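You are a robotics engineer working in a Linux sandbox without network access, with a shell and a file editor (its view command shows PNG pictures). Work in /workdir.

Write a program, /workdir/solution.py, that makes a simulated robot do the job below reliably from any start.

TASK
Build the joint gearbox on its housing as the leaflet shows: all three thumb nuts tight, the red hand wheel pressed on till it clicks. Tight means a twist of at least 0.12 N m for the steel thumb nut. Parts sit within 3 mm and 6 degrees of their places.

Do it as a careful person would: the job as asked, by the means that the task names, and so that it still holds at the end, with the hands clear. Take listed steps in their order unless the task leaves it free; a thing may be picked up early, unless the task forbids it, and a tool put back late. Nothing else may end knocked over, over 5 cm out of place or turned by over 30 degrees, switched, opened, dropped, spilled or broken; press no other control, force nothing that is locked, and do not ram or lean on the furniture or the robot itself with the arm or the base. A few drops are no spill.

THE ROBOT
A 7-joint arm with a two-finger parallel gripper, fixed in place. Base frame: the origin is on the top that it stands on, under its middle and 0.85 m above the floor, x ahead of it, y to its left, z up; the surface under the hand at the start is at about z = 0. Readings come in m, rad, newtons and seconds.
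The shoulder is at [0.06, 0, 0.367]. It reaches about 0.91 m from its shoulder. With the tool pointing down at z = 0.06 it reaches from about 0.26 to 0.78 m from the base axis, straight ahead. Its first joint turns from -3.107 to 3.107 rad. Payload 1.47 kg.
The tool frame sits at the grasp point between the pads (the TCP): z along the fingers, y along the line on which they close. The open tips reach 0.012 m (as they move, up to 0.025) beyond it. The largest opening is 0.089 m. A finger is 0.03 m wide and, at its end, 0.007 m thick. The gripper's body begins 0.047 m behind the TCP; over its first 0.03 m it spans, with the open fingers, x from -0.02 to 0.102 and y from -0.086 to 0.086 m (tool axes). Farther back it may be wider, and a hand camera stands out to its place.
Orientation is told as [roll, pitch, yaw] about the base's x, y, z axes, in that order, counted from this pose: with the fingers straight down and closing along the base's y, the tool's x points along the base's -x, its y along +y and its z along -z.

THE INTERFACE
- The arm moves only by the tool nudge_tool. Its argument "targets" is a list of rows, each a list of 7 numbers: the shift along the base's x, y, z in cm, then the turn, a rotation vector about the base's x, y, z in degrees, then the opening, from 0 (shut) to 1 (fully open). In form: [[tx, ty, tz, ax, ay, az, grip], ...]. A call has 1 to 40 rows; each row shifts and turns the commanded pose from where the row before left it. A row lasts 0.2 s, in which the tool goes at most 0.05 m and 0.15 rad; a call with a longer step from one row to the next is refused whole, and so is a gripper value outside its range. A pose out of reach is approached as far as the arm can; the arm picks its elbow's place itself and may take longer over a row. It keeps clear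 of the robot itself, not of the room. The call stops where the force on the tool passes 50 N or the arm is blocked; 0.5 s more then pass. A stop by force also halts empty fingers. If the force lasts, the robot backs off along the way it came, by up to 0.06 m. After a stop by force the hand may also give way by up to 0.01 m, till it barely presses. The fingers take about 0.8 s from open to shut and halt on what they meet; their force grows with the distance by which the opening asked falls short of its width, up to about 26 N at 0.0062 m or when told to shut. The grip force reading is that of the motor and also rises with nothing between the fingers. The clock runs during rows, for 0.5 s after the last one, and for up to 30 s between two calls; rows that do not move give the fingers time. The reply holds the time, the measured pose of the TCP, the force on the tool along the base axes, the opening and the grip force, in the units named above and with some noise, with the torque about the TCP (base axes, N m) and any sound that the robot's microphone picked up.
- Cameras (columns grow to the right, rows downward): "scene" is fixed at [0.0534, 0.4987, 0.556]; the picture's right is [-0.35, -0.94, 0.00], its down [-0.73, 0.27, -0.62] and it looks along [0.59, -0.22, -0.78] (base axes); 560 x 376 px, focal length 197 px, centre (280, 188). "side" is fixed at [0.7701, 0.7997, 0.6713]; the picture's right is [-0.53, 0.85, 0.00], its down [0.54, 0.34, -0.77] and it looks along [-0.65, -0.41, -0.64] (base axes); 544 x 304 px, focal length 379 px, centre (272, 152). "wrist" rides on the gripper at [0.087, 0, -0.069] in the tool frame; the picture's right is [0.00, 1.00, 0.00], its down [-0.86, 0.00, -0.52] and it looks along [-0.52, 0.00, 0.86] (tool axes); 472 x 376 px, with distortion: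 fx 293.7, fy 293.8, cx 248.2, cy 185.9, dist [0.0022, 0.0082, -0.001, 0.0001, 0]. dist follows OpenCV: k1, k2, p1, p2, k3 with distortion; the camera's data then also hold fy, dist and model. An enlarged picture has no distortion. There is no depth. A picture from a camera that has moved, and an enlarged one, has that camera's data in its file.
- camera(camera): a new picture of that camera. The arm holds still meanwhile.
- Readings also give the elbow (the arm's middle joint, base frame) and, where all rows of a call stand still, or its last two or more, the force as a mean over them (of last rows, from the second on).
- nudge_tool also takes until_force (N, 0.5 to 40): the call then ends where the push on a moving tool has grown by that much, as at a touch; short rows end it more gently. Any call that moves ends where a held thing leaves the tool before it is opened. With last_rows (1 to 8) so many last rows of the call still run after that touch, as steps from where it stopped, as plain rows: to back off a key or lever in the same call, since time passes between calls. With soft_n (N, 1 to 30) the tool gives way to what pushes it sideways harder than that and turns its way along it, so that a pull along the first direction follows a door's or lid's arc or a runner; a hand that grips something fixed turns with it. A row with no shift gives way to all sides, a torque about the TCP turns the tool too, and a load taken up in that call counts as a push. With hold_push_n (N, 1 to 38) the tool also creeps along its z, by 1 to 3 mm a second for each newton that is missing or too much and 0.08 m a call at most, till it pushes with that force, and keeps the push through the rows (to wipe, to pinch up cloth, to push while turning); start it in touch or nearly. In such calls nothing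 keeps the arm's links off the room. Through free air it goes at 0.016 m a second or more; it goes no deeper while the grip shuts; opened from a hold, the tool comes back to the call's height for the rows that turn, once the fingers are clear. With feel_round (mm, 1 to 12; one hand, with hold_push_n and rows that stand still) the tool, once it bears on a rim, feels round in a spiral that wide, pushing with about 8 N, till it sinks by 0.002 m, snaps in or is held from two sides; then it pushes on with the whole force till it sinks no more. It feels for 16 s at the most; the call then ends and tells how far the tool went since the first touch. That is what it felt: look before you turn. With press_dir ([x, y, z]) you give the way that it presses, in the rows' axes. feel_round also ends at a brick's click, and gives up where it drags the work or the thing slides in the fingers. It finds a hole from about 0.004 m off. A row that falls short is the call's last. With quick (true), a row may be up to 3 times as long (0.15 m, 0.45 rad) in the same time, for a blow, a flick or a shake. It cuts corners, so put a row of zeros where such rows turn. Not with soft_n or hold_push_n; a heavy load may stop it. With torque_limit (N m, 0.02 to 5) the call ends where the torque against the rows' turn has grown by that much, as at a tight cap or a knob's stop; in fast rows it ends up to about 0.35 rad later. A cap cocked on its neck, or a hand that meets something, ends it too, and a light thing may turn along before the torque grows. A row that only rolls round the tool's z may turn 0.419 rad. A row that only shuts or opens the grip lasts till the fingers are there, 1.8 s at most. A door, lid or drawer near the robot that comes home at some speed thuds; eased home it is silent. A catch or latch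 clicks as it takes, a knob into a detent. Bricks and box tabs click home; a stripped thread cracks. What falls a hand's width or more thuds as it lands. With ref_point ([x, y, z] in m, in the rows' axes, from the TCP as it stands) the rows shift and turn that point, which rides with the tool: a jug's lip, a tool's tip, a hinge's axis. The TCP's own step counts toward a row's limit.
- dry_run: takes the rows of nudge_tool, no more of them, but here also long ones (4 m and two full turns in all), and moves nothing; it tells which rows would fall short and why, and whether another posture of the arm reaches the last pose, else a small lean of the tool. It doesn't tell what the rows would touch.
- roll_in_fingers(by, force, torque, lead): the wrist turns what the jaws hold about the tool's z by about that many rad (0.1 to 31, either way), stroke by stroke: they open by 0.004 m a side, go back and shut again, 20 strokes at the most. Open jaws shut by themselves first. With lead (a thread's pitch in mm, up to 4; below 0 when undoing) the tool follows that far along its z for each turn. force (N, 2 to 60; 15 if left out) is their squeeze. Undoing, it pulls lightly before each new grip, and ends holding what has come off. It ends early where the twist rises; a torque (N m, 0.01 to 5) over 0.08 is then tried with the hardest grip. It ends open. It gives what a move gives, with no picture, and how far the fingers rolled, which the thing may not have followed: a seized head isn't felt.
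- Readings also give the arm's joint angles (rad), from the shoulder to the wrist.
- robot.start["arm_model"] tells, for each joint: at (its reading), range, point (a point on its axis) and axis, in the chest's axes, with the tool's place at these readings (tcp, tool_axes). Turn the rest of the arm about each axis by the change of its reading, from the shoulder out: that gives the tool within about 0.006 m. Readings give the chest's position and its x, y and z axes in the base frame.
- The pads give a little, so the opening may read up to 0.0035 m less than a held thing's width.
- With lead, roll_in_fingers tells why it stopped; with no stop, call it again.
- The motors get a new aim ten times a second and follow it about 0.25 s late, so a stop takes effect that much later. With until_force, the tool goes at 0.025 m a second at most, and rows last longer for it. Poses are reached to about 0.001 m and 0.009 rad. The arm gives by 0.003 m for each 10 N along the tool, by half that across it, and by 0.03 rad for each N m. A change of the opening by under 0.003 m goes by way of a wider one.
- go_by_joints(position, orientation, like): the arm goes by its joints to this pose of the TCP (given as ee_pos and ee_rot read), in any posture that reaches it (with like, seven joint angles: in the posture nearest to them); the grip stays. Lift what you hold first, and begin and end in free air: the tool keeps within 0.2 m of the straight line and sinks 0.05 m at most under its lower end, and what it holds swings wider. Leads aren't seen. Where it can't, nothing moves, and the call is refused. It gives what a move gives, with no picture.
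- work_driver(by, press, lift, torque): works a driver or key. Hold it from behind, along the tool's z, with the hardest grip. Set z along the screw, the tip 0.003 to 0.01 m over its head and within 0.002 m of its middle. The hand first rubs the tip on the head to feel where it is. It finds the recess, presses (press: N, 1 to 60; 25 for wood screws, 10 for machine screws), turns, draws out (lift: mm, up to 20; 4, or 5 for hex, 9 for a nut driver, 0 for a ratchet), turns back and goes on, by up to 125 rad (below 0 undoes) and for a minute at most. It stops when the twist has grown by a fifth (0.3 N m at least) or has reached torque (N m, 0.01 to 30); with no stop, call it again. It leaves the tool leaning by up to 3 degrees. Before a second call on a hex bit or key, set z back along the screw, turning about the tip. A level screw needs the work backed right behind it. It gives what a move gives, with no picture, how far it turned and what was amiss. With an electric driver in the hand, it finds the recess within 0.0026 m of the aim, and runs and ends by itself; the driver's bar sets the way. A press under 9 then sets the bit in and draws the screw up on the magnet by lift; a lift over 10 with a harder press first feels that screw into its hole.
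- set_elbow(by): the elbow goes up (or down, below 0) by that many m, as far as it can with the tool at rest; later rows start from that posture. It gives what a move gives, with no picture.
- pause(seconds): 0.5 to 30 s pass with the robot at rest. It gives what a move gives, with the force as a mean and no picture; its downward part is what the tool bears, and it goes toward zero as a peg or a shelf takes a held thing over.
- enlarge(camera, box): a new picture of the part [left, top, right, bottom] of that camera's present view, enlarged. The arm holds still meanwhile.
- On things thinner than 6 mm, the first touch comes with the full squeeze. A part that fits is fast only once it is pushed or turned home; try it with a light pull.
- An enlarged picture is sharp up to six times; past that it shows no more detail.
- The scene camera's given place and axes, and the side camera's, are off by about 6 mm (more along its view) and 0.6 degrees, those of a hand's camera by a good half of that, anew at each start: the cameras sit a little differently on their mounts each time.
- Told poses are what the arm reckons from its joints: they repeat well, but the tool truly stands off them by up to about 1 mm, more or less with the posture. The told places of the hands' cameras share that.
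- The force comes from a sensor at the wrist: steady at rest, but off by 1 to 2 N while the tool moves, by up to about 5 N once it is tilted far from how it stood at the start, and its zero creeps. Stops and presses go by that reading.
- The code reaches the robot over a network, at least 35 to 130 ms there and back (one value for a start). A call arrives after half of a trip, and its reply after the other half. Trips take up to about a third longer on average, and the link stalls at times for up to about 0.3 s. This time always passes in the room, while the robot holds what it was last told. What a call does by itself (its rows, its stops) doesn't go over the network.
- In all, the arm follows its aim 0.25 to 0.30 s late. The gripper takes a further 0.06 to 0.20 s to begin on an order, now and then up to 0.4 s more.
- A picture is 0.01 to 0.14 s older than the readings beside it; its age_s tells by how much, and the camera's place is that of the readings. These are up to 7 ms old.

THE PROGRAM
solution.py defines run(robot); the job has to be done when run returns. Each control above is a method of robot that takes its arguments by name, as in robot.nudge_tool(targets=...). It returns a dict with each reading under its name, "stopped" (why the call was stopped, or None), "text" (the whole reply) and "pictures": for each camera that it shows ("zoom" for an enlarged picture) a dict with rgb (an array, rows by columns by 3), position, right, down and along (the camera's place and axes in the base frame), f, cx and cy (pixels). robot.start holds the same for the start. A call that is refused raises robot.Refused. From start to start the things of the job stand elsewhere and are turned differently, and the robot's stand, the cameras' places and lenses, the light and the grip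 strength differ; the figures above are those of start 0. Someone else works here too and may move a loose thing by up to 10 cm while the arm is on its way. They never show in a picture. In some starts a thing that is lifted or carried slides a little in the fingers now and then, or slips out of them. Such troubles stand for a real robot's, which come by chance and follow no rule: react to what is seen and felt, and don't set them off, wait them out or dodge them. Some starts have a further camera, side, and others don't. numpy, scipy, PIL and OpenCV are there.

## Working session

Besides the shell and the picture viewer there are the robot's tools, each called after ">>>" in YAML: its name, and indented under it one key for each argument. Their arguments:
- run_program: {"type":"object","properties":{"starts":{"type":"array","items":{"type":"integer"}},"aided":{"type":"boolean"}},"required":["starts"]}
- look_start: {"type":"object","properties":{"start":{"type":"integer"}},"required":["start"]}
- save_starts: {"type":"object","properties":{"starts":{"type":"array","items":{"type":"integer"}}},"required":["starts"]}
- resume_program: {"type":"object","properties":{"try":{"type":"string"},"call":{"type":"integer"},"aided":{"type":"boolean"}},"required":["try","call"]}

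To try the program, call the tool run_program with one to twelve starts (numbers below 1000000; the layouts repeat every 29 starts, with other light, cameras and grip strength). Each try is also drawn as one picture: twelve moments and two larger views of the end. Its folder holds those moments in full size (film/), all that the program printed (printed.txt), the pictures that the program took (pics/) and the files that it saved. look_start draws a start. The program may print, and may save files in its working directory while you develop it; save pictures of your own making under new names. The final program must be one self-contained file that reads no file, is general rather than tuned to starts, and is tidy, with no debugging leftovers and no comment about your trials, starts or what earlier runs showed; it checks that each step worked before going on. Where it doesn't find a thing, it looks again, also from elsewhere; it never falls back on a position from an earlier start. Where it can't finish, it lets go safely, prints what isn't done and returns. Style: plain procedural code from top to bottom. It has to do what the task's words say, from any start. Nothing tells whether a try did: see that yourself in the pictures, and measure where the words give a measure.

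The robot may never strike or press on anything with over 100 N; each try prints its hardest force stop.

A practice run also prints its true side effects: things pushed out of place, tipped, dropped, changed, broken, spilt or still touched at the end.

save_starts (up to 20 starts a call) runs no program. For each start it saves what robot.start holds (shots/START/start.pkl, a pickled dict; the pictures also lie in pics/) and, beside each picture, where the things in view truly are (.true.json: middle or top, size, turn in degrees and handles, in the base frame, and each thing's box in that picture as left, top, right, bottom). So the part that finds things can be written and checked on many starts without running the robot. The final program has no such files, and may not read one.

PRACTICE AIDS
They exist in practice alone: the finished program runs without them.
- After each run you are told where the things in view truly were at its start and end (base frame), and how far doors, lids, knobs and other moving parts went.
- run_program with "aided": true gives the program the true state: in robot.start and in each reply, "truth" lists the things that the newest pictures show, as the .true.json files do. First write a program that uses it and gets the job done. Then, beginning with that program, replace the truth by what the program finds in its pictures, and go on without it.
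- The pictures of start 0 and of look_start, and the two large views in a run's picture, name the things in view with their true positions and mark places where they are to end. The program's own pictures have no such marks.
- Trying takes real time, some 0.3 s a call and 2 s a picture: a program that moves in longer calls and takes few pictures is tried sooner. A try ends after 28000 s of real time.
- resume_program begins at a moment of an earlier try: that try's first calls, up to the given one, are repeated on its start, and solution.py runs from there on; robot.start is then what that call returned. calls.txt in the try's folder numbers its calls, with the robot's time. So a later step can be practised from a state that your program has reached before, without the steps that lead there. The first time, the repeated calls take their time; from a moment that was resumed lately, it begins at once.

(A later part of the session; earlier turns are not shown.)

```bash
cd /workdir && ls && ls dev && wc -l dev/[a-l]_*.py dev/z_dev.py && cat build.sh
```

```text
__pycache__
build.sh
dev
fk.sh
lg.sh
lib0.py
mont.py
old
pics
runs
shots
solution.py
start0
a_core.py
a_head.py
a_sizes.py
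b_core.py
base0.py
c_pics.py
cache
cal007.pkl
d_fit.py
e_room.py
ed.py
env.py
env0.py
f_move.py
fake.py
g_look.py
h_map.py
i_find.py
j_plan.py
k_survey.py
l_hand.py
t_calib.py
t_contacts.py
t_fake.py
t_find.py
t_gap.py
t_odd.py
t_plan.py
t_plot.py
x_collect.py
x_nut.py
x_survey.py
z_dev.py
   138 dev/a_core.py
    19 dev/a_head.py
    75 dev/a_sizes.py
   133 dev/b_core.py
    79 dev/c_pics.py
   120 dev/d_fit.py
   123 dev/e_room.py
   123 dev/f_move.py
   102 dev/g_look.py
   110 dev/h_map.py
   282 dev/i_find.py
   270 dev/j_plan.py
   111 dev/k_survey.py
   406 dev/l_hand.py
    37 dev/z_dev.py
  2128 total
#!/bin/bash
# concatenates the pieces; "./build.sh final" strips the DEV lines
cd /workdir/dev && cat a_head.py a_sizes.py b_core.py c_pics.py d_fit.py e_room.py f_move.py g_look.py h_map.py i_find.py j_plan.py k_survey.py l_hand.py > ../solution.py
if [ "$1" = final ]; then sed -i '/# DEV$/d' ../solution.py; else cat z_dev.py "$@" >> ../solution.py; fi
python3 -m py_compile ../solution.py
```

```bash
cd /workdir && cat dev/a_head.py dev/a_sizes.py dev/b_core.py
```

```text
"""Builds the joint gearbox on its housing, in the order of the leaflet.

Lengths are in metres, angles in radians. A pose is a 4 x 4 matrix; a part's own frame has its origin in the middle
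of its underside and z along its axis.
"""
from functools import lru_cache, reduce
import pickle, time  # DEV

import cv2
import numpy as np
from scipy import ndimage
from scipy.spatial import cKDTree
from scipy.spatial.transform import Rotation

MM = 0.001
DEG = np.pi / 180
X, Y, Z = np.eye(3)
TOOL_DOWN = np.diag([-1.0, 1.0, -1.0])
FULL_OPENING = 88.9 * MM

# A shape is made of rounds (x, y, radius, bottom, top); mouths (x, y, radius, height) are the rims on their faces.
# Grips (distance from the axis, width, bottom, top) are the places where the fingers may close on it.
PINS = [(52 * np.cos(k * 40 * DEG), 52 * np.sin(k * 40 * DEG)) for k in range(9)]
STUDS = PINS[::3]
LEGS = [(29.5, 0), (0, 29.5), (-29.5, 0), (0, -29.5)]
SHAPES_MM = {
    "housing": {"rounds": [(0, 0, 65.5, -10, 0), (0, 0, 2.9, 0, 29)] + [(x, y, 2.8, 26, 40) for x, y in STUDS]
                + [(x, y, 3.5, 0, 26) for x, y in PINS],
                "mouths": [(0, 0, 2.2, 30)] + [(x, y, 2, 41) if (x, y) in STUDS else (x, y, 2.5, 27) for x, y in PINS]},
    "pegs": {"rounds": [(x, y, 3, 0, 23) for x in (-90, -45, 0) for y in (185, 230, 275)] + [(70, 125, 3, 0, 27)]},
    "shaft": {"rounds": [(3, 0, 10, 0, 12), (0, 0, 6, 12, 51.5)], "mouths": [(0, 0, 3.2, 0), (0, 0, 5, 53)],
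              "grips": [(0, 12, 31, 51), (0, 12, 16, 36)]},
    "bearing": {"rounds": [(0, 0, 16, 0, 12)], "mouths": [(0, 0, r, z) for r in (14.4, 11.95, 10.2) for z in (0, 12)],
                "grips": [(0, 32, 0, 12)]},
    "disc": {"rounds": [(0, 0, 44.65, 0, 10), (0, 0, 20.5, 10, 20)],
             "mouths": [(0, 0, 16.2, 20)] + [(x, y, 7, 10) for x, y in LEGS], "grips": [(0, 41, 10, 20)]},
    "roller": {"rounds": [(0, 0, 7, 0, 20)], "mouths": [(0, 0, 3.8, 0), (0, 0, 3.8, 20)], "grips": [(0, 14, 0, 20)]},
    "ring": {"rounds": [(0, 0, 64, 0, 8)], "mouths": [(0, 0, 39.75, 8)] + [(x, y, 4, 8) for x, y in PINS],
             "grips": [(50.3, 27.4, 0, 8), (-50.3, 27.4, 0, 8)],
             "solid": [(51.9 * np.cos(k * 10 * DEG), 51.9 * np.sin(k * 10 * DEG), 12.3, 0, 8) for k in range(36)]},
    "nut": {"rounds": [(0, 0, 7, 0, 4), (0, 0, 10.8, 4, 14)], "mouths": [(0, 0, 3.3, 0), (0, 0, 3.3, 14)],
            "grips": [(0, 21.6, 4, 14)]},
    "flange": {"rounds": [(0, 0, 36, 18, 26), (0, 0, 14, 26, 38)] + [(x, y, 3.5, 0, 18) for x, y in LEGS],
               "mouths": [(0, 0, 6.3, 38)], "grips": [(0, 28, 26, 38), (0, 72, 18, 26)]},
    "wheel": {"rounds": [(0, 0, 16.5, 0, 18)], "mouths": [(0, 0, 6.2, 0)], "grips": [(0, 33, 0, 18)]},
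}
SHAPES = {kind: {key: np.array(sizes) * MM for key, sizes in shape.items()} for kind, shape in SHAPES_MM.items()}
COUNTS = {"disc": 1, "flange": 1, "ring": 1, "wheel": 1, "shaft": 1, "roller": 9, "nut": 3, "bearing": 1}
REPEATS = {"shaft": 360 * DEG, "disc": 90 * DEG, "ring": 40 * DEG, "flange": 90 * DEG}  # the others are round
TWO_FACED = ("bearing", "roller")
GREY = ("bearing", "ring")
FLAT = ("disc", "flange", "ring")
LEVEL = [0.01, 0.01, 0.01, 1e-5, 1e-5, 0.5]  # the slack of a fit that keeps a part's axis as it is
CAM = 3 * MM  # how far the shaft's cam is off its axis
DISC_RADIUS = SHAPES["disc"]["rounds"][0, 2]
DISC_LOBES = np.array([-2.96, -0.26, 0]) * MM
BOARD_HALF = np.array([0.125, 0.31])
BOARD_TOP = 18 * MM
WOOD_TINT = np.array([0.17, 0.30])  # logarithms of red over green and of green over blue
PLATE_HALF = 75 * MM
FLOOR_RADIUS = 64 * MM
FLOOR_TOP = 38 * MM
# The board, the housing's plate with the strips round it, and the two sticks under the ring, in the board's frame.
BOARD_BOXES = np.array([[(-125, -310, -100), (125, 310, 18)], [(-84, -84, 0), (84, 84, 29)],
                        [(11, -302, 0), (20, -169, 26)], [(91, -302, 0), (100, -169, 26)]]) * MM

# The robot's own stand, in the base frame.
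STAND_BOXES = np.array([[(-0.137, -0.131, 0.068), (0.139, 0.216, 0.102)]])
STAND_ROUNDS = np.array([(0, 0, 0.107, 0, 0.1), (0.06, 0, 0.066, 0.1, 0.3), (0.06, 0, 0.085, 0.27, 0.43),
                         (-0.1, 0.168, 0.05, 0.1, 1.0)])

# The map of the other things round the board.
MAP_CELL = 4 * MM
MAP_CORNER = np.array([-0.48, -0.66, 0])
MAP_CELLS = (240, 330, 120)
UNSEEN_HEIGHT = 0.31
EYE_HEIGHT = 0.46

PAD_HALF = 14.3 * MM
PAD_SETBACK = 0.9 * MM
ROW_TIME = 0.2
PLAY = 7 * MM        # the fingers open this much wider than the part
HOVER = 35 * MM      # the way on which the hand goes straight down and up
STEEPEST = 73 * DEG  # the most that the hand leans
LYING = (90 * DEG, 90 * DEG)
SETTLING_TILTS = {"roller": 20, "nut": 22, "wheel": 25, "bearing": 25}  # degrees from which a part drops onto its face
TIGHT = 0.135        # the twist (N m) that a nut has to stand

# The leaflet's steps, with the heights of a part's underside over the housing's floor: where it meets what it goes
# onto, how far it slides by itself, and where it sits in the end.
HEIGHTS = {"shaft": (30, 0, 0), "bearing": (53, 0, 0), "disc": (53, 0, 0), "roller": (41, 0, 0), "ring": (53, 20, 20),
           "nut": (41, 34, 28), "flange": (35, 2, 2), "wheel": (53, 42, 41)}
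# How far a part keeps outwards of its seat at some heights over it: the bearing clear of the shaft, a roller of the disc.
SWERVES = {"bearing": ((15, 21), (0, -2)), "roller": ((2, 7, 13, 17), (0, 0.6, 0.6, 0))}

arm = {}    # the robot, its model and its latest readings
world = {}  # what has been seen: board, housing, loose parts, built parts, other things


# ---------------------------------------------------------------- geometry

def unit(v):
    return v / np.maximum(np.linalg.norm(v, axis=-1, keepdims=True), 1e-12)


def turn(rotvec):
    return Rotation.from_rotvec(rotvec).as_matrix()


def rotvec_of(matrix):
    return Rotation.from_matrix(matrix).as_rotvec()


def pose(position=(0, 0, 0), axes=np.eye(3)):
    result = np.eye(4)
    result[:3, :3], result[:3, 3] = axes, position
    return result


def spun(angle):
    return pose(axes=turn(Z * angle))


def shifted(frame, shift):
    return pose(frame[:3, 3] + shift, frame[:3, :3])


def inverse(frame):
    return pose(-frame[:3, :3].T @ frame[:3, 3], frame[:3, :3].T)


def apply(frame, points):
    return np.asarray(points) @ frame[:3, :3].T + frame[:3, 3]


def distance(a, b):
    return np.linalg.norm((b - a)[:3, 3])


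def twist_between(a, b):
    """The rotation vector that turns pose a into pose b."""
    return rotvec_of(b[:3, :3] @ a[:3, :3].T)


def angle_between(a, b):
    return np.arccos(np.clip(unit(a) @ unit(b), -1, 1))


def turn_onto(a, b):
    """The smallest rotation that takes direction a to direction b."""
    axis = np.cross(a, b)
    if np.linalg.norm(axis) < 1e-9:
        axis = np.cross(a, X if abs(unit(a)[0]) < 0.9 else Y)
    return turn(unit(axis) * angle_between(a, b))


def heading(frame):
    return np.arctan2(frame[1, 0], frame[0, 0])


def radial(angles):
    return np.stack([np.cos(angles), np.sin(angles), np.zeros_like(angles)], -1)


def around(count):
    return np.arange(count) * 2 * np.pi / count


def grid(*axes):
    return np.stack(np.meshgrid(*axes, indexing="ij"), -1)


# ---------------------------------------------------------------- kinematics

def forward(joints):
    """Tool poses, joint points and joint axes for an array of postures."""
    model = arm["model"]
    joints = np.atleast_2d(joints)
    axes_now = np.tile(np.eye(3), (len(joints), 1, 1))
    origin = np.tile(arm["chest"], (len(joints), 1))
    points, axes = [], []
    for k in range(7):
        point, axis = np.array(model["point"][k]), unit(np.array(model["axis"][k]))
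        points.append(axes_now @ point + origin)
        axes.append(axes_now @ axis)
        cross = np.cross(np.eye(3), axis)
        change = (joints[:, k] - model["at"][k])[:, None, None]
        axes_now = axes_now @ (np.eye(3) + np.sin(change) * cross + (1 - np.cos(change)) * (cross @ cross))
        origin = points[-1] - axes_now @ point
    tool = np.tile(np.eye(4), (len(joints), 1, 1))
    tool[:, :3, :3] = axes_now @ np.array(model["tool_axes"]).T
    tool[:, :3, 3] = axes_now @ np.array(model["tcp"]) + origin
    return tool, np.stack(points, 1), np.stack(axes, 1)


def solve_joints(tools, seeds, rounds=16):
    """Postures near the seeds that reach the tool poses with the elbow kept upright, and which of them do."""
    joints = np.array(seeds, float)
    low, high = np.array(arm["model"]["range"]).T + [[0.12], [-0.12]]
    low[3], low[6], high[6] = 0.65, -np.inf, np.inf
    free = [0, 1, 3, 4, 5, 6]
    for _ in range(rounds):
        now, points, axes = forward(joints)
        error = np.hstack([tools[:, :3, 3] - now[:, :3, 3],
                           0.3 * rotvec_of(tools[:, :3, :3] @ now[:, :3, :3].transpose(0, 2, 1))])
        if np.abs(error).max() < 0.02 * MM:
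            break
        rates = np.concatenate([np.cross(axes, now[:, None, :3, 3] - points), 0.3 * axes], 2)[:, free]
        step = np.linalg.solve(rates @ rates.transpose(0, 2, 1) + 1e-4 * np.eye(6), rates @ error[..., None])[..., 0]
        joints[:, free] += step / np.maximum(1, np.abs(step).max(1, keepdims=True) / 0.4)
        joints = np.clip(joints, low, high)
    return joints, np.linalg.norm(error, axis=1) < 0.5 * MM


def postures(tools):
    """The usual posture for each tool pose, and whether it exists."""
    tools = np.asarray(tools)
    wrist = tools[:, :3, 3] - 0.25 * tools[:, :3, 2] - arm["chest"]
    seeds = np.tile([0, 0.4, 0, 1.9, 0, 0.85, 0.0], (len(tools), 1))
    seeds[:, 0] = np.arctan2(wrist[:, 1], wrist[:, 0])
    rest = forward(seeds)[0][:, :3, :3].transpose(0, 2, 1) @ tools[:, :3, :3]
    seeds[:, 6] = np.arctan2(rest[:, 1, 0] - rest[:, 0, 1], rest[:, 0, 0] + rest[:, 1, 1])
    joints, reached = solve_joints(tools, seeds)
    joints[:, 6] = (joints[:, 6] + np.pi) % (2 * np.pi) - np.pi
    return joints, reached & (joints[:, 3] < 2.98) & (np.abs(joints[:, 6]) < arm["model"]["range"][6][1] - 0.15)
```

```bash
cd /workdir && cat dev/l_hand.py
```

```text
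# ---------------------------------------------------------------- close looks

def span_of(kind):
    return 1.15 * np.hypot(2 * radius_of(kind), height_of(kind)) + 0.012


def edges_among(thing):
    """The function that tells which edges of a thing show past the things round it."""
    return edges_for(thing["kind"], [other for other in world["fixed"][:1] + world["parts"]
                                     if other is not thing and distance(other["pose"], thing["pose"]) < 0.13])


def best_fit(part, starts, view, slack, slack_axes=np.eye(3)):
    """Fits a part to a view from several poses, the first by choice. Returns the best fit and its score."""
    fits = [fit(edges_among(part), start, [view], np.array([2.5, 1.5, 1, 0.6, 0.5]) * MM, slack, slack_axes,
                Z * height_of(part["kind"]) / 2) for start in starts]
    return max(fits, key=lambda entry: entry[1] + 0.03 * (entry is fits[0]))


def look_closely(part):
    """Corrects the pose of a loose part from where the hand hovers. Tells whether the part is there."""
    kind, frame = part["kind"], part["pose"]
    view = close_up(middle_of(part), span_of(kind))
    tilt = 1e-5 if abs(frame[2, 2]) > 0.9999 else 2 * DEG
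    starts = [frame] + [shifted(frame, shift) for shift in 3 * MM * radial(around(6))]
    found, score = best_fit(part, starts, view, [5 * MM, 5 * MM, 1e-6, tilt, tilt, 10 * DEG])
    colour = 1 if kind in GREY else colour_overlap(kind, found, [cut_out(view, kind, middle_of(part))])
    log(" close", kind, "%.2f %.2f" % (score, colour), (found - frame)[:3, 3] * 1e3, twist_between(frame, found) / DEG)  # DEV
    snap("close_" + kind, view, [(edges_among(part), found)])  # DEV
    if score < 0.5 or colour < 0.4 and score < 0.75:
        return False
    part["pose"] = right_way_round(found, [view]) if kind == "wheel" else found
    return True


def measure_hold():
    """Looks how the part sits between the fingers, where it may have slid. Tells whether it could be made out."""
    if not holding():
        return False
    part = arm["held"]
    view = close_up(middle_of(part), span_of(part["kind"]) + 8 * MM)
    up, across = way_up(arm["tool"]), arm["tool"][:3, 1]
    pinch = apply(arm["tool"], Z * (fingertip(arm["width"]) - 5 * MM))
    starts = [pose(pinch - up * slide * MM, turn(across * swivel * DEG)) @ shifted(part["pose"], -pinch)
              for swivel in (0, -12, 12) for slide in (0, -4, 4, 8, 12)]
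    found, score = best_fit(part, starts, view, [0.3 * MM, 0.3 * MM, 1.5 * MM, 1 * DEG, 4 * DEG, 2 * DEG],
                            np.column_stack([np.cross(across, up), across, up]))
    log(" hold", part["kind"], "%.2f" % score, (middle_of({**part, "pose": found}) - middle_of(part)) @ np.column_stack([np.cross(across, up), across, up]) * 1e3, twist_between(part["pose"], found) @ np.column_stack([np.cross(across, up), across, up]) / DEG, "w %.1f" % (arm["width"] * 1e3))  # DEV
    snap("hold_" + part["kind"], view, [(edges_among(part), found)])  # DEV
    if score > 0.5:
        part["pose"], arm["hold"] = found, inverse(arm["tool"]) @ found
    return score > 0.5


def refit(part, view):
    """Corrects where a part stands on the housing, within its play."""
    found, score = best_fit(part, [part["pose"]], view, [MM, MM, 1e-6, 1e-6, 1e-6, 5 * DEG])
    if score > 0.5:
        part["pose"] = found


def sight_housing():
    """Measures the housing and what is on it from here, since the arm errs a little differently in each posture."""
    known = world["housing"]
    view = close_up(apply(known, Z * 0.02), 0.15)
    edges = []
    for thing in world["fixed"][:1] + built("roller", "ring"):
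        own, local = edges_among(thing)(thing["pose"], view), inverse(known) @ thing["pose"]
        edges.append(np.hstack([apply(local, own[:, :3]), own[:, 3:] @ local[:3, :3].T]))
    found, score = fit(lambda *_: np.vstack(edges), known, [view], np.array([3, 2, 1.2, 0.8, 0.5, 0.5]) * MM,
                       [2 * MM, 2 * MM, 0.5 * MM, 1e-6, 1e-6, 0.5 * DEG])
    if score > 0.5:
        for thing in world["fixed"][:1] + built():
            thing["pose"] = found @ inverse(known) @ thing["pose"]
        world["housing"] = found
        for part in built("shaft", "bearing", "disc"):
            refit(part, view)
    log("  sight %.2f" % score, (found - known)[:3, 3] * 1e3, "z %.1f yaw %.2f" % (found[2, 3] * 1e3, heading(found) / DEG), *["%s %s %.1f" % (p["kind"][0], (inverse(found) @ p["pose"])[:2, 3] * 1e3, misfit(p)) for p in built("shaft", "bearing", "disc")])  # DEV
    snap("sight", view, [(lambda *_: np.vstack(edges), found)] + [(edges_among(p), p["pose"]) for p in built("shaft", "bearing", "disc")])  # DEV
    return view


def inspect(part):
    """Looks, from other sides too if need be, how a part sits over its seat. Tells whether it is there."""
    for wrist in (None, -1.5, 1.5):
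        if wrist is None or stand_over(seat_for(part)[:3, 3] * [1, 1, 0] + Z * 0.15, wrist):
            sight_housing()
            seat = seat_for(part)
            view = close_up(apply(seat, Z * (height_of(part["kind"]) / 2 + 6 * MM)), span_of(part["kind"]) + 0.012)
            found, score = best_fit(part, [shifted(seat, Z * height * MM) for height in range(0, 22, 3)], view,
                                    [0.3 * MM, 0.3 * MM, 3 * MM, 1 * DEG, 1 * DEG, 10 * DEG])
            log(" seat", part["kind"], "%.2f" % score, (found - seat)[:3, 3] * 1e3, twist_between(seat, found) / DEG, "misfit %.1f" % misfit({**part, "pose": found}))  # DEV
            snap("seat_" + part["kind"], view, [(edges_among(part), found)])  # DEV
            if score > 0.58:
                part["pose"] = found
                return True
    return False


def misfit(part):
    """How far the shaft is turned from its place, or the disc is in the rollers' way; one is as much as may be."""
    local = inverse(world["housing"]) @ part["pose"]
    if part["kind"] == "disc":
        lobes = apply(local, rim(0, 0, DISC_RADIUS, 0.01, 720)[:, :3])[:, :2] / MM
        return (7.6 - cKDTree(lobes).query(PINS)[0].min()) / 0.65
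    return abs(heading(local)) / (6 * DEG) if part["kind"] == "shaft" else 0.0


# ---------------------------------------------------------------- handling a part

def stand_over(place, wrist):
    """Takes the hand, pointing down, to a place, with its wrist near an angle. Tells whether it got there."""
    tools = np.array([pose(place, turn(Z * angle) @ TOOL_DOWN) for angle in around(36)])
    costs, joints = pose_costs(tools, 0 * Z, arm["width"])
    best = (costs + 3 * np.abs(joints[:, 6] - wrist)).argmin()
    return costs[best] < np.inf and travel(tools[best], joints[best]) and glide(tools[best])


def holding():
    """Whether a part is between the fingers; its pose is brought up to date."""
    if arm["held"]:
        arm["held"]["pose"] = arm["tool"] @ arm["hold"]
        if arm["width"] < 5 * MM:
            arm["held"] = None
    return bool(arm["held"])


def let_go(rise=HOVER):
    """Opens the fingers a little and draws them up."""
    holding()
    arm["held"] = None
    set_fingers(max(arm["opening"], min(arm["width"] + PLAY, FULL_OPENING)))
    glide(shifted(arm["aim"], max(rise, HOVER) * way_up(arm["aim"])), speed=0.08, rest=1)


def take(part, way):
    """Goes to a part and closes the fingers on it. Tells whether the hand has it."""
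    planned, back = part["pose"], HOVER * way_up(way["tool"])
    world["failed ways"].append(way["tool"])
    set_fingers(way["opening"])
    if not (travel(shifted(way["tool"], back), way["joints"]) and glide(shifted(way["tool"], back))):
        return False
    if not look_closely(part):
        world["doubts"].append(planned)
        find_again(part)
        return False
    tool, leeway = part["pose"] @ inverse(way["hold"]), 6 * MM if part.get("replanned") else 2.5 * MM
    if np.linalg.norm(apply(tool - way["tool"], Z * 0.02)) > leeway or np.linalg.norm(twist_between(tool, way["tool"])) > 40 * leeway:
        world["failed ways"].pop()
        part["replanned"] = True
        return False
    glide(shifted(tool, 0.8 * back))
    glide(tool, speed=0.02, until_force=8)
    down = is_at(tool, 3 * MM)
    if down:
        set_fingers(0, rest=1)
    log(" grip %.1f of %.1f" % (arm["width"] * 1e3, way["width"] * 1e3), arm["force"], (arm["tool"] - tool)[:3, 3] * 1e3)  # DEV
    least = 8 * MM if way["tilts"] == LYING else way["width"] - 4.5 * MM
    if not (down and least < arm["width"] < way["width"] + 2.5 * MM):
        set_fingers(way["opening"])
        glide(shifted(tool, 2 * back), speed=0.08)
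        find_again(part)
        return False
    arm["held"], arm["hold"] = part, inverse(arm["tool"]) @ part["pose"]
    arm["hold"][1, 3] = way["hold"][1, 3]
    world["failed ways"].pop()
    return True


def lift():
    """Draws the held part up, off the pins and the shaft if it is over the housing."""
    local = inverse(world["housing"]) @ arm["tool"] @ arm["hold"]
    rise = 0.064 - local[2, 3] if np.hypot(*local[:2, 3]) < FLOOR_RADIUS else HOVER
    glide(shifted(arm["aim"], Z * max(rise, 0)), speed=0.06)


def carry(goals, rise):
    """Brings the held part over the best of the goals, and returns that goal, or None."""
    for _ in range(3):
        if holding():
            cost, goal, joints = best_goal(arm["held"], arm["hold"], arm["width"], goals, rise, arm["joints"])
            if cost == np.inf:
                log("  no goal")  # DEV
                break
            above = shifted(goal @ inverse(arm["hold"]), Z * rise)
            if travel(above, joints) and glide(above) and holding():
                return goal
            goals = goals[np.abs(goals - goal).max((1, 2)) > 1e-9]
    return None


def set_down(part, tilts):
    """Sets the held part down on open ground, or else right under the hand."""
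    kind = part["kind"]
    goal = carry(resting_poses(kind, arm["hold"], free_spots(part), tilts), HOVER)
    if goal is not None:
        if glide(shifted(arm["aim"], -Z * (HOVER - 0.01)), until_force=6):
            glide(shifted(arm["aim"], -Z * 0.016), speed=0.008, until_force=3)
    elif holding():
        glide(shifted(arm["aim"], -Z * arm["aim"][2, 3]), speed=0.02, until_force=4)
    let_go()
    part["detours"] = part.get("detours", 0) + 1
    if goal is None or tilts == LYING:
        find_again(part, 0.13 if goal is None else 0.07)
    else:
        place = part["pose"][:3, 3]
        part["pose"] = pose([*place[:2], level_under(place)], turn_onto(goal[:3, 2], Z) @ goal[:3, :3])


def lower(part, seat, height):
    """Lowers the held part to a height over its seat, or till it meets something. Returns how high it is then."""
    outward = unit((seat - world["housing"])[:3, 3] * [1, 1, 0])
    seated = seat @ inverse(arm["hold"])

    def tool_at(level):
        return shifted(seated, Z * level + outward * MM * np.interp(level / MM, *SWERVES.get(part["kind"], ([0], [0]))))

    level = (part["pose"] - seat)[2, 3]
    glide(tool_at(level))
    levels = np.linspace(level, height - 0.5 * MM, int(abs(level - height) / (2.2 * MM)) + 2)
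    if not send([tool_at(level) for level in levels[1:]], until_force=8) and holding():
        arm["aim"] = tool_at((arm["tool"] - seated)[2, 3])
    log("  over %.1f" % ((arm["tool"] - seated)[2, 3] * 1e3), (arm["tool"] - seated)[:2, 3] * 1e3, arm["force"])  # DEV
    return (arm["tool"] - seated)[2, 3]


def put_on(part, height):
    """Brings the held part down to a height over its seat, feeling for the way where it catches. Tells if it did."""
    enough = max(release_heights(part["kind"])) + 2 * MM
    for feeling in (0, 2, 3):
        if not measure_hold():
            return False
        sight_housing()
        seat = seat_for(part)
        level = lower(part, seat, height)
        if level > enough and feeling and holding():
            glide(arm["aim"], hold_push_n=8, feel_round=feeling, press_dir=[0, 0, -1])
            glide(shifted(arm["aim"], Z * 1.5 * MM))
            level = (arm["tool"] @ arm["hold"] - seat)[2, 3]
            log("  felt %.1f" % (level * 1e3))  # DEV
        if level < enough:
            return holding()
        glide(shifted(arm["aim"], Z * 6 * MM), speed=0.04, rest=1)
    return False


def true_up(part):
    """Shifts and turns the held shaft or disc on its seat till it is seen to stand as the leaflet shows."""
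    for attempt in range(6):
        view = sight_housing()
        part["pose"] = pose([*middle_of(part)[:2], world["housing"][2, 3]]) @ spun(heading(part["pose"]))
        refit(part, view)
        for bearing in built("bearing"):
            bearing["pose"] = part["pose"]
        home = pose(apply(world["housing"], X * CAM * (part["kind"] == "disc")), seat_for(part)[:3, :3])
        log("  true up %.2f" % misfit(part), (part["pose"] - home)[:2, 3] * 1e3, twist_between(home, part["pose"])[2:] / DEG, arm["force"])  # DEV
        if misfit(part) < 0.4 + 0.05 * attempt:
            break
        glide(home @ inverse(part["pose"]) @ arm["aim"], rest=1)


def screw_down(nut):
    """Turns a nut down its stud, stroke by stroke. Tells whether it came tight."""
    width = 2 * radius_of("nut")
    reach = fingertip(width) + 4.5 * MM
    set_fingers(width + 8 * MM)
    if not stand_over(nut["pose"][:3, 3] + Z * (reach + 0.022), -2.75):
        return False
    height, idle, tight = (nut["pose"] - seat_for(nut))[2, 3], [], False
    sight_housing()
    seat = seat_for(nut)

    def tool_at(level):
        return pose(seat[:3, 3] + Z * (reach + max(level, 0)), turn_onto(arm["aim"][:3, 2], -Z) @ arm["aim"][:3, :3])

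    if glide(tool_at(height + 0.014)) and glide(tool_at(height), until_force=8):
        for stroke in range(int(height / (0.85 * MM)) + 4):
            if stroke:
                arm["opening"], tool = width + 8 * MM, tool_at(height - stroke * 0.9 * MM)
                back = np.linspace(0, 2.85 + min(arm["joints"][6], 2.8), 15)
                send([arm["aim"], *(tool @ spun(-angle) for angle in back)])
            idle.append(arm["twist"])
            arm["opening"], tool = 0, shifted(arm["aim"], -Z * 1.1 * MM)
            free = send([arm["aim"], *(tool @ spun(0.4 * row) for row in range(15))], torque_limit=0.15)
            twists = [arm["twist"] - np.mean(idle)]
            while (not free or twists[0] > 0.08) and len(twists) < 7 and not tight:
                glide(arm["aim"] @ spun(0.06))
                twists.append(arm["twist"] - np.mean(idle))
                tight = len(twists) > 3 and np.mean(twists[-3:]) > TIGHT
            log("  stroke", stroke, "z %.1f j %.2f w %.1f" % ((arm["tool"] - seat)[2, 3] * 1e3 - reach * 1e3, arm["joints"][6], arm["width"] * 1e3), np.array(twists), arm["force"])  # DEV
            if tight:
                break
    set_fingers(width + 8 * MM)
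    glide(shifted(arm["aim"], Z * HOVER), speed=0.08, rest=1)
    return tight


def clicked():
    return any("snap" in sound or "click" in sound for sound in arm["sounds"])


def press_home(wheel):
    """Presses the wheel on with the shut fingers, harder each time. Tells whether it has clicked."""
    if clicked():
        return True
    set_fingers(0)
    if stand_over(apply(wheel["pose"], Z * height_of("wheel")) + Z * (fingertip(0) + 0.012), arm["joints"][6]):
        above = arm["aim"]
        for force in (22, 30, 40):
            if not clicked():
                glide(shifted(above, -Z * 0.03), speed=0.006, until_force=force)
                glide(above, speed=0.05)
        glide(shifted(above, Z * 0.02))
    set_fingers(0.05, rest=1)
    return clicked()


# ---------------------------------------------------------------- the job

def accept(part):
    """Checks a part that was put on, makes it fast if it has to be, and counts it as built if it sits as it should."""
    fasten = {"nut": screw_down, "wheel": press_home}.get(part["kind"])
    seen, fast = inspect(part), not fasten
    if seen and fasten and on_seat(part):
        fast = fasten(part)
        seen = inspect(part)
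    if not seen:
        find_again(part)
    elif fast and on_seat(part, 1.8 * MM) and misfit(part) < 1:
        seat = seat_for(part)
        level = pose([*middle_of(part)[:2], seat[2, 3]]) @ spun(heading(part["pose"]))
        part.update(built=True, pose=seat if COUNTS[part["kind"]] > 1 else level)


def move(part, way):
    """Takes a part in a planned way to its seat, or to open ground."""
    kind = part["kind"]
    log(kind.upper(), apply(inverse(world["board"]), middle_of(part)) * 1e3, "tilt %.0f" % (angle_between(part["pose"][:3, 2], Z) / DEG), "STAGE %.0f" % (way["tilts"][1] / DEG) if way["tilts"] else "", "lean %.0f slant %.0f cost %.1f" % (angle_between(way["hold"][:3, 2], -Z) / DEG, angle_between(way["tool"][:3, 2], -Z) / DEG, way["cost"]))  # DEV
    if not take(part, way):
        return
    arm["sounds"] = []
    goal = None if way["tilts"] else release_poses(part)[0]
    if way["tilts"] or not on_seat(part):
        lift()
        if holding() and not way["tilts"]:
            goal = carry(release_poses(part), rise_of(kind))
    if goal is not None and put_on(part, (goal - seat_for(part))[2, 3]):
        if kind in ("shaft", "disc"):
            true_up(part)
        let_go(rise_of(kind))
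        accept(part)
    elif holding():
        if goal is not None:
            lift()
        set_down(part, way["tilts"] or upright_tilts(kind))
    else:
        log("  SLIPPED", middle_of(part) * 1e3)  # DEV
        let_go()
        find_again(part)


def work_on(kind):
    """Makes one attempt at bringing a part of a kind to its place, or nearer to it."""
    keep_state(kind)  # DEV
    waiting = next((part for part in loose(kind) if on_seat(part)), None)
    if waiting and kind not in ("shaft", "disc"):
        if stand_over(waiting["pose"][:3, 3] * [1, 1, 0] + Z * 0.14, arm["joints"][6]):
            accept(waiting)
        if kind in ("nut", "wheel") or not any(part is waiting for part in loose(kind)):
            return
    if not loose(kind) and not search(kind):
        return
    part, way = plan_next(kind)
    if part is None:
        log("NO PLAN", kind, [middle_of(p) for p in loose(kind)])  # DEV
        world["doubts"].append(loose(kind)[0]["pose"])
        find_again(loose(kind)[0], 0.08)
        return
    move(part, way)
    if kind == "roller" and any(on_seat(roller) for roller in loose(kind)):  # it hangs on the disc's rim
        built("disc")[0]["built"] = False


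def steps_left():
    return [kind for kind in HEIGHTS for _ in range(COUNTS[kind] - len(built(kind)))]


def run(robot):
    robot = Counting(robot)  # DEV
    arm.update(robot=robot, model=robot.start["arm_model"], chest=np.array(robot.start["chest position"]), sounds=[],
               lens=as_view(robot.start["pictures"]["wrist"]), correction=np.eye(4), opening=FULL_OPENING, held=None)
    world.update({"parts": [], "failed ways": [], "doubts": []})
    note(robot.start)
    arm["mount"] = inverse(arm["tool"]) @ arm["lens"]["camera"]
    arm["shoulder"] = forward(arm["joints"])[1][0, 0]
    if survey() or survey():
        fewest, failures = len(steps_left()), 0
        while steps_left() and failures < 10:
            work_on(steps_left()[0])
            failures = 0 if len(steps_left()) < fewest else failures + 1
            fewest = min(fewest, len(steps_left()))
    glide(shifted(arm["aim"], Z * 0.06))
    keep_state("end")  # DEV
    print("Not done: " + ", ".join(steps_left()) if steps_left() else "The gearbox is built.")
```

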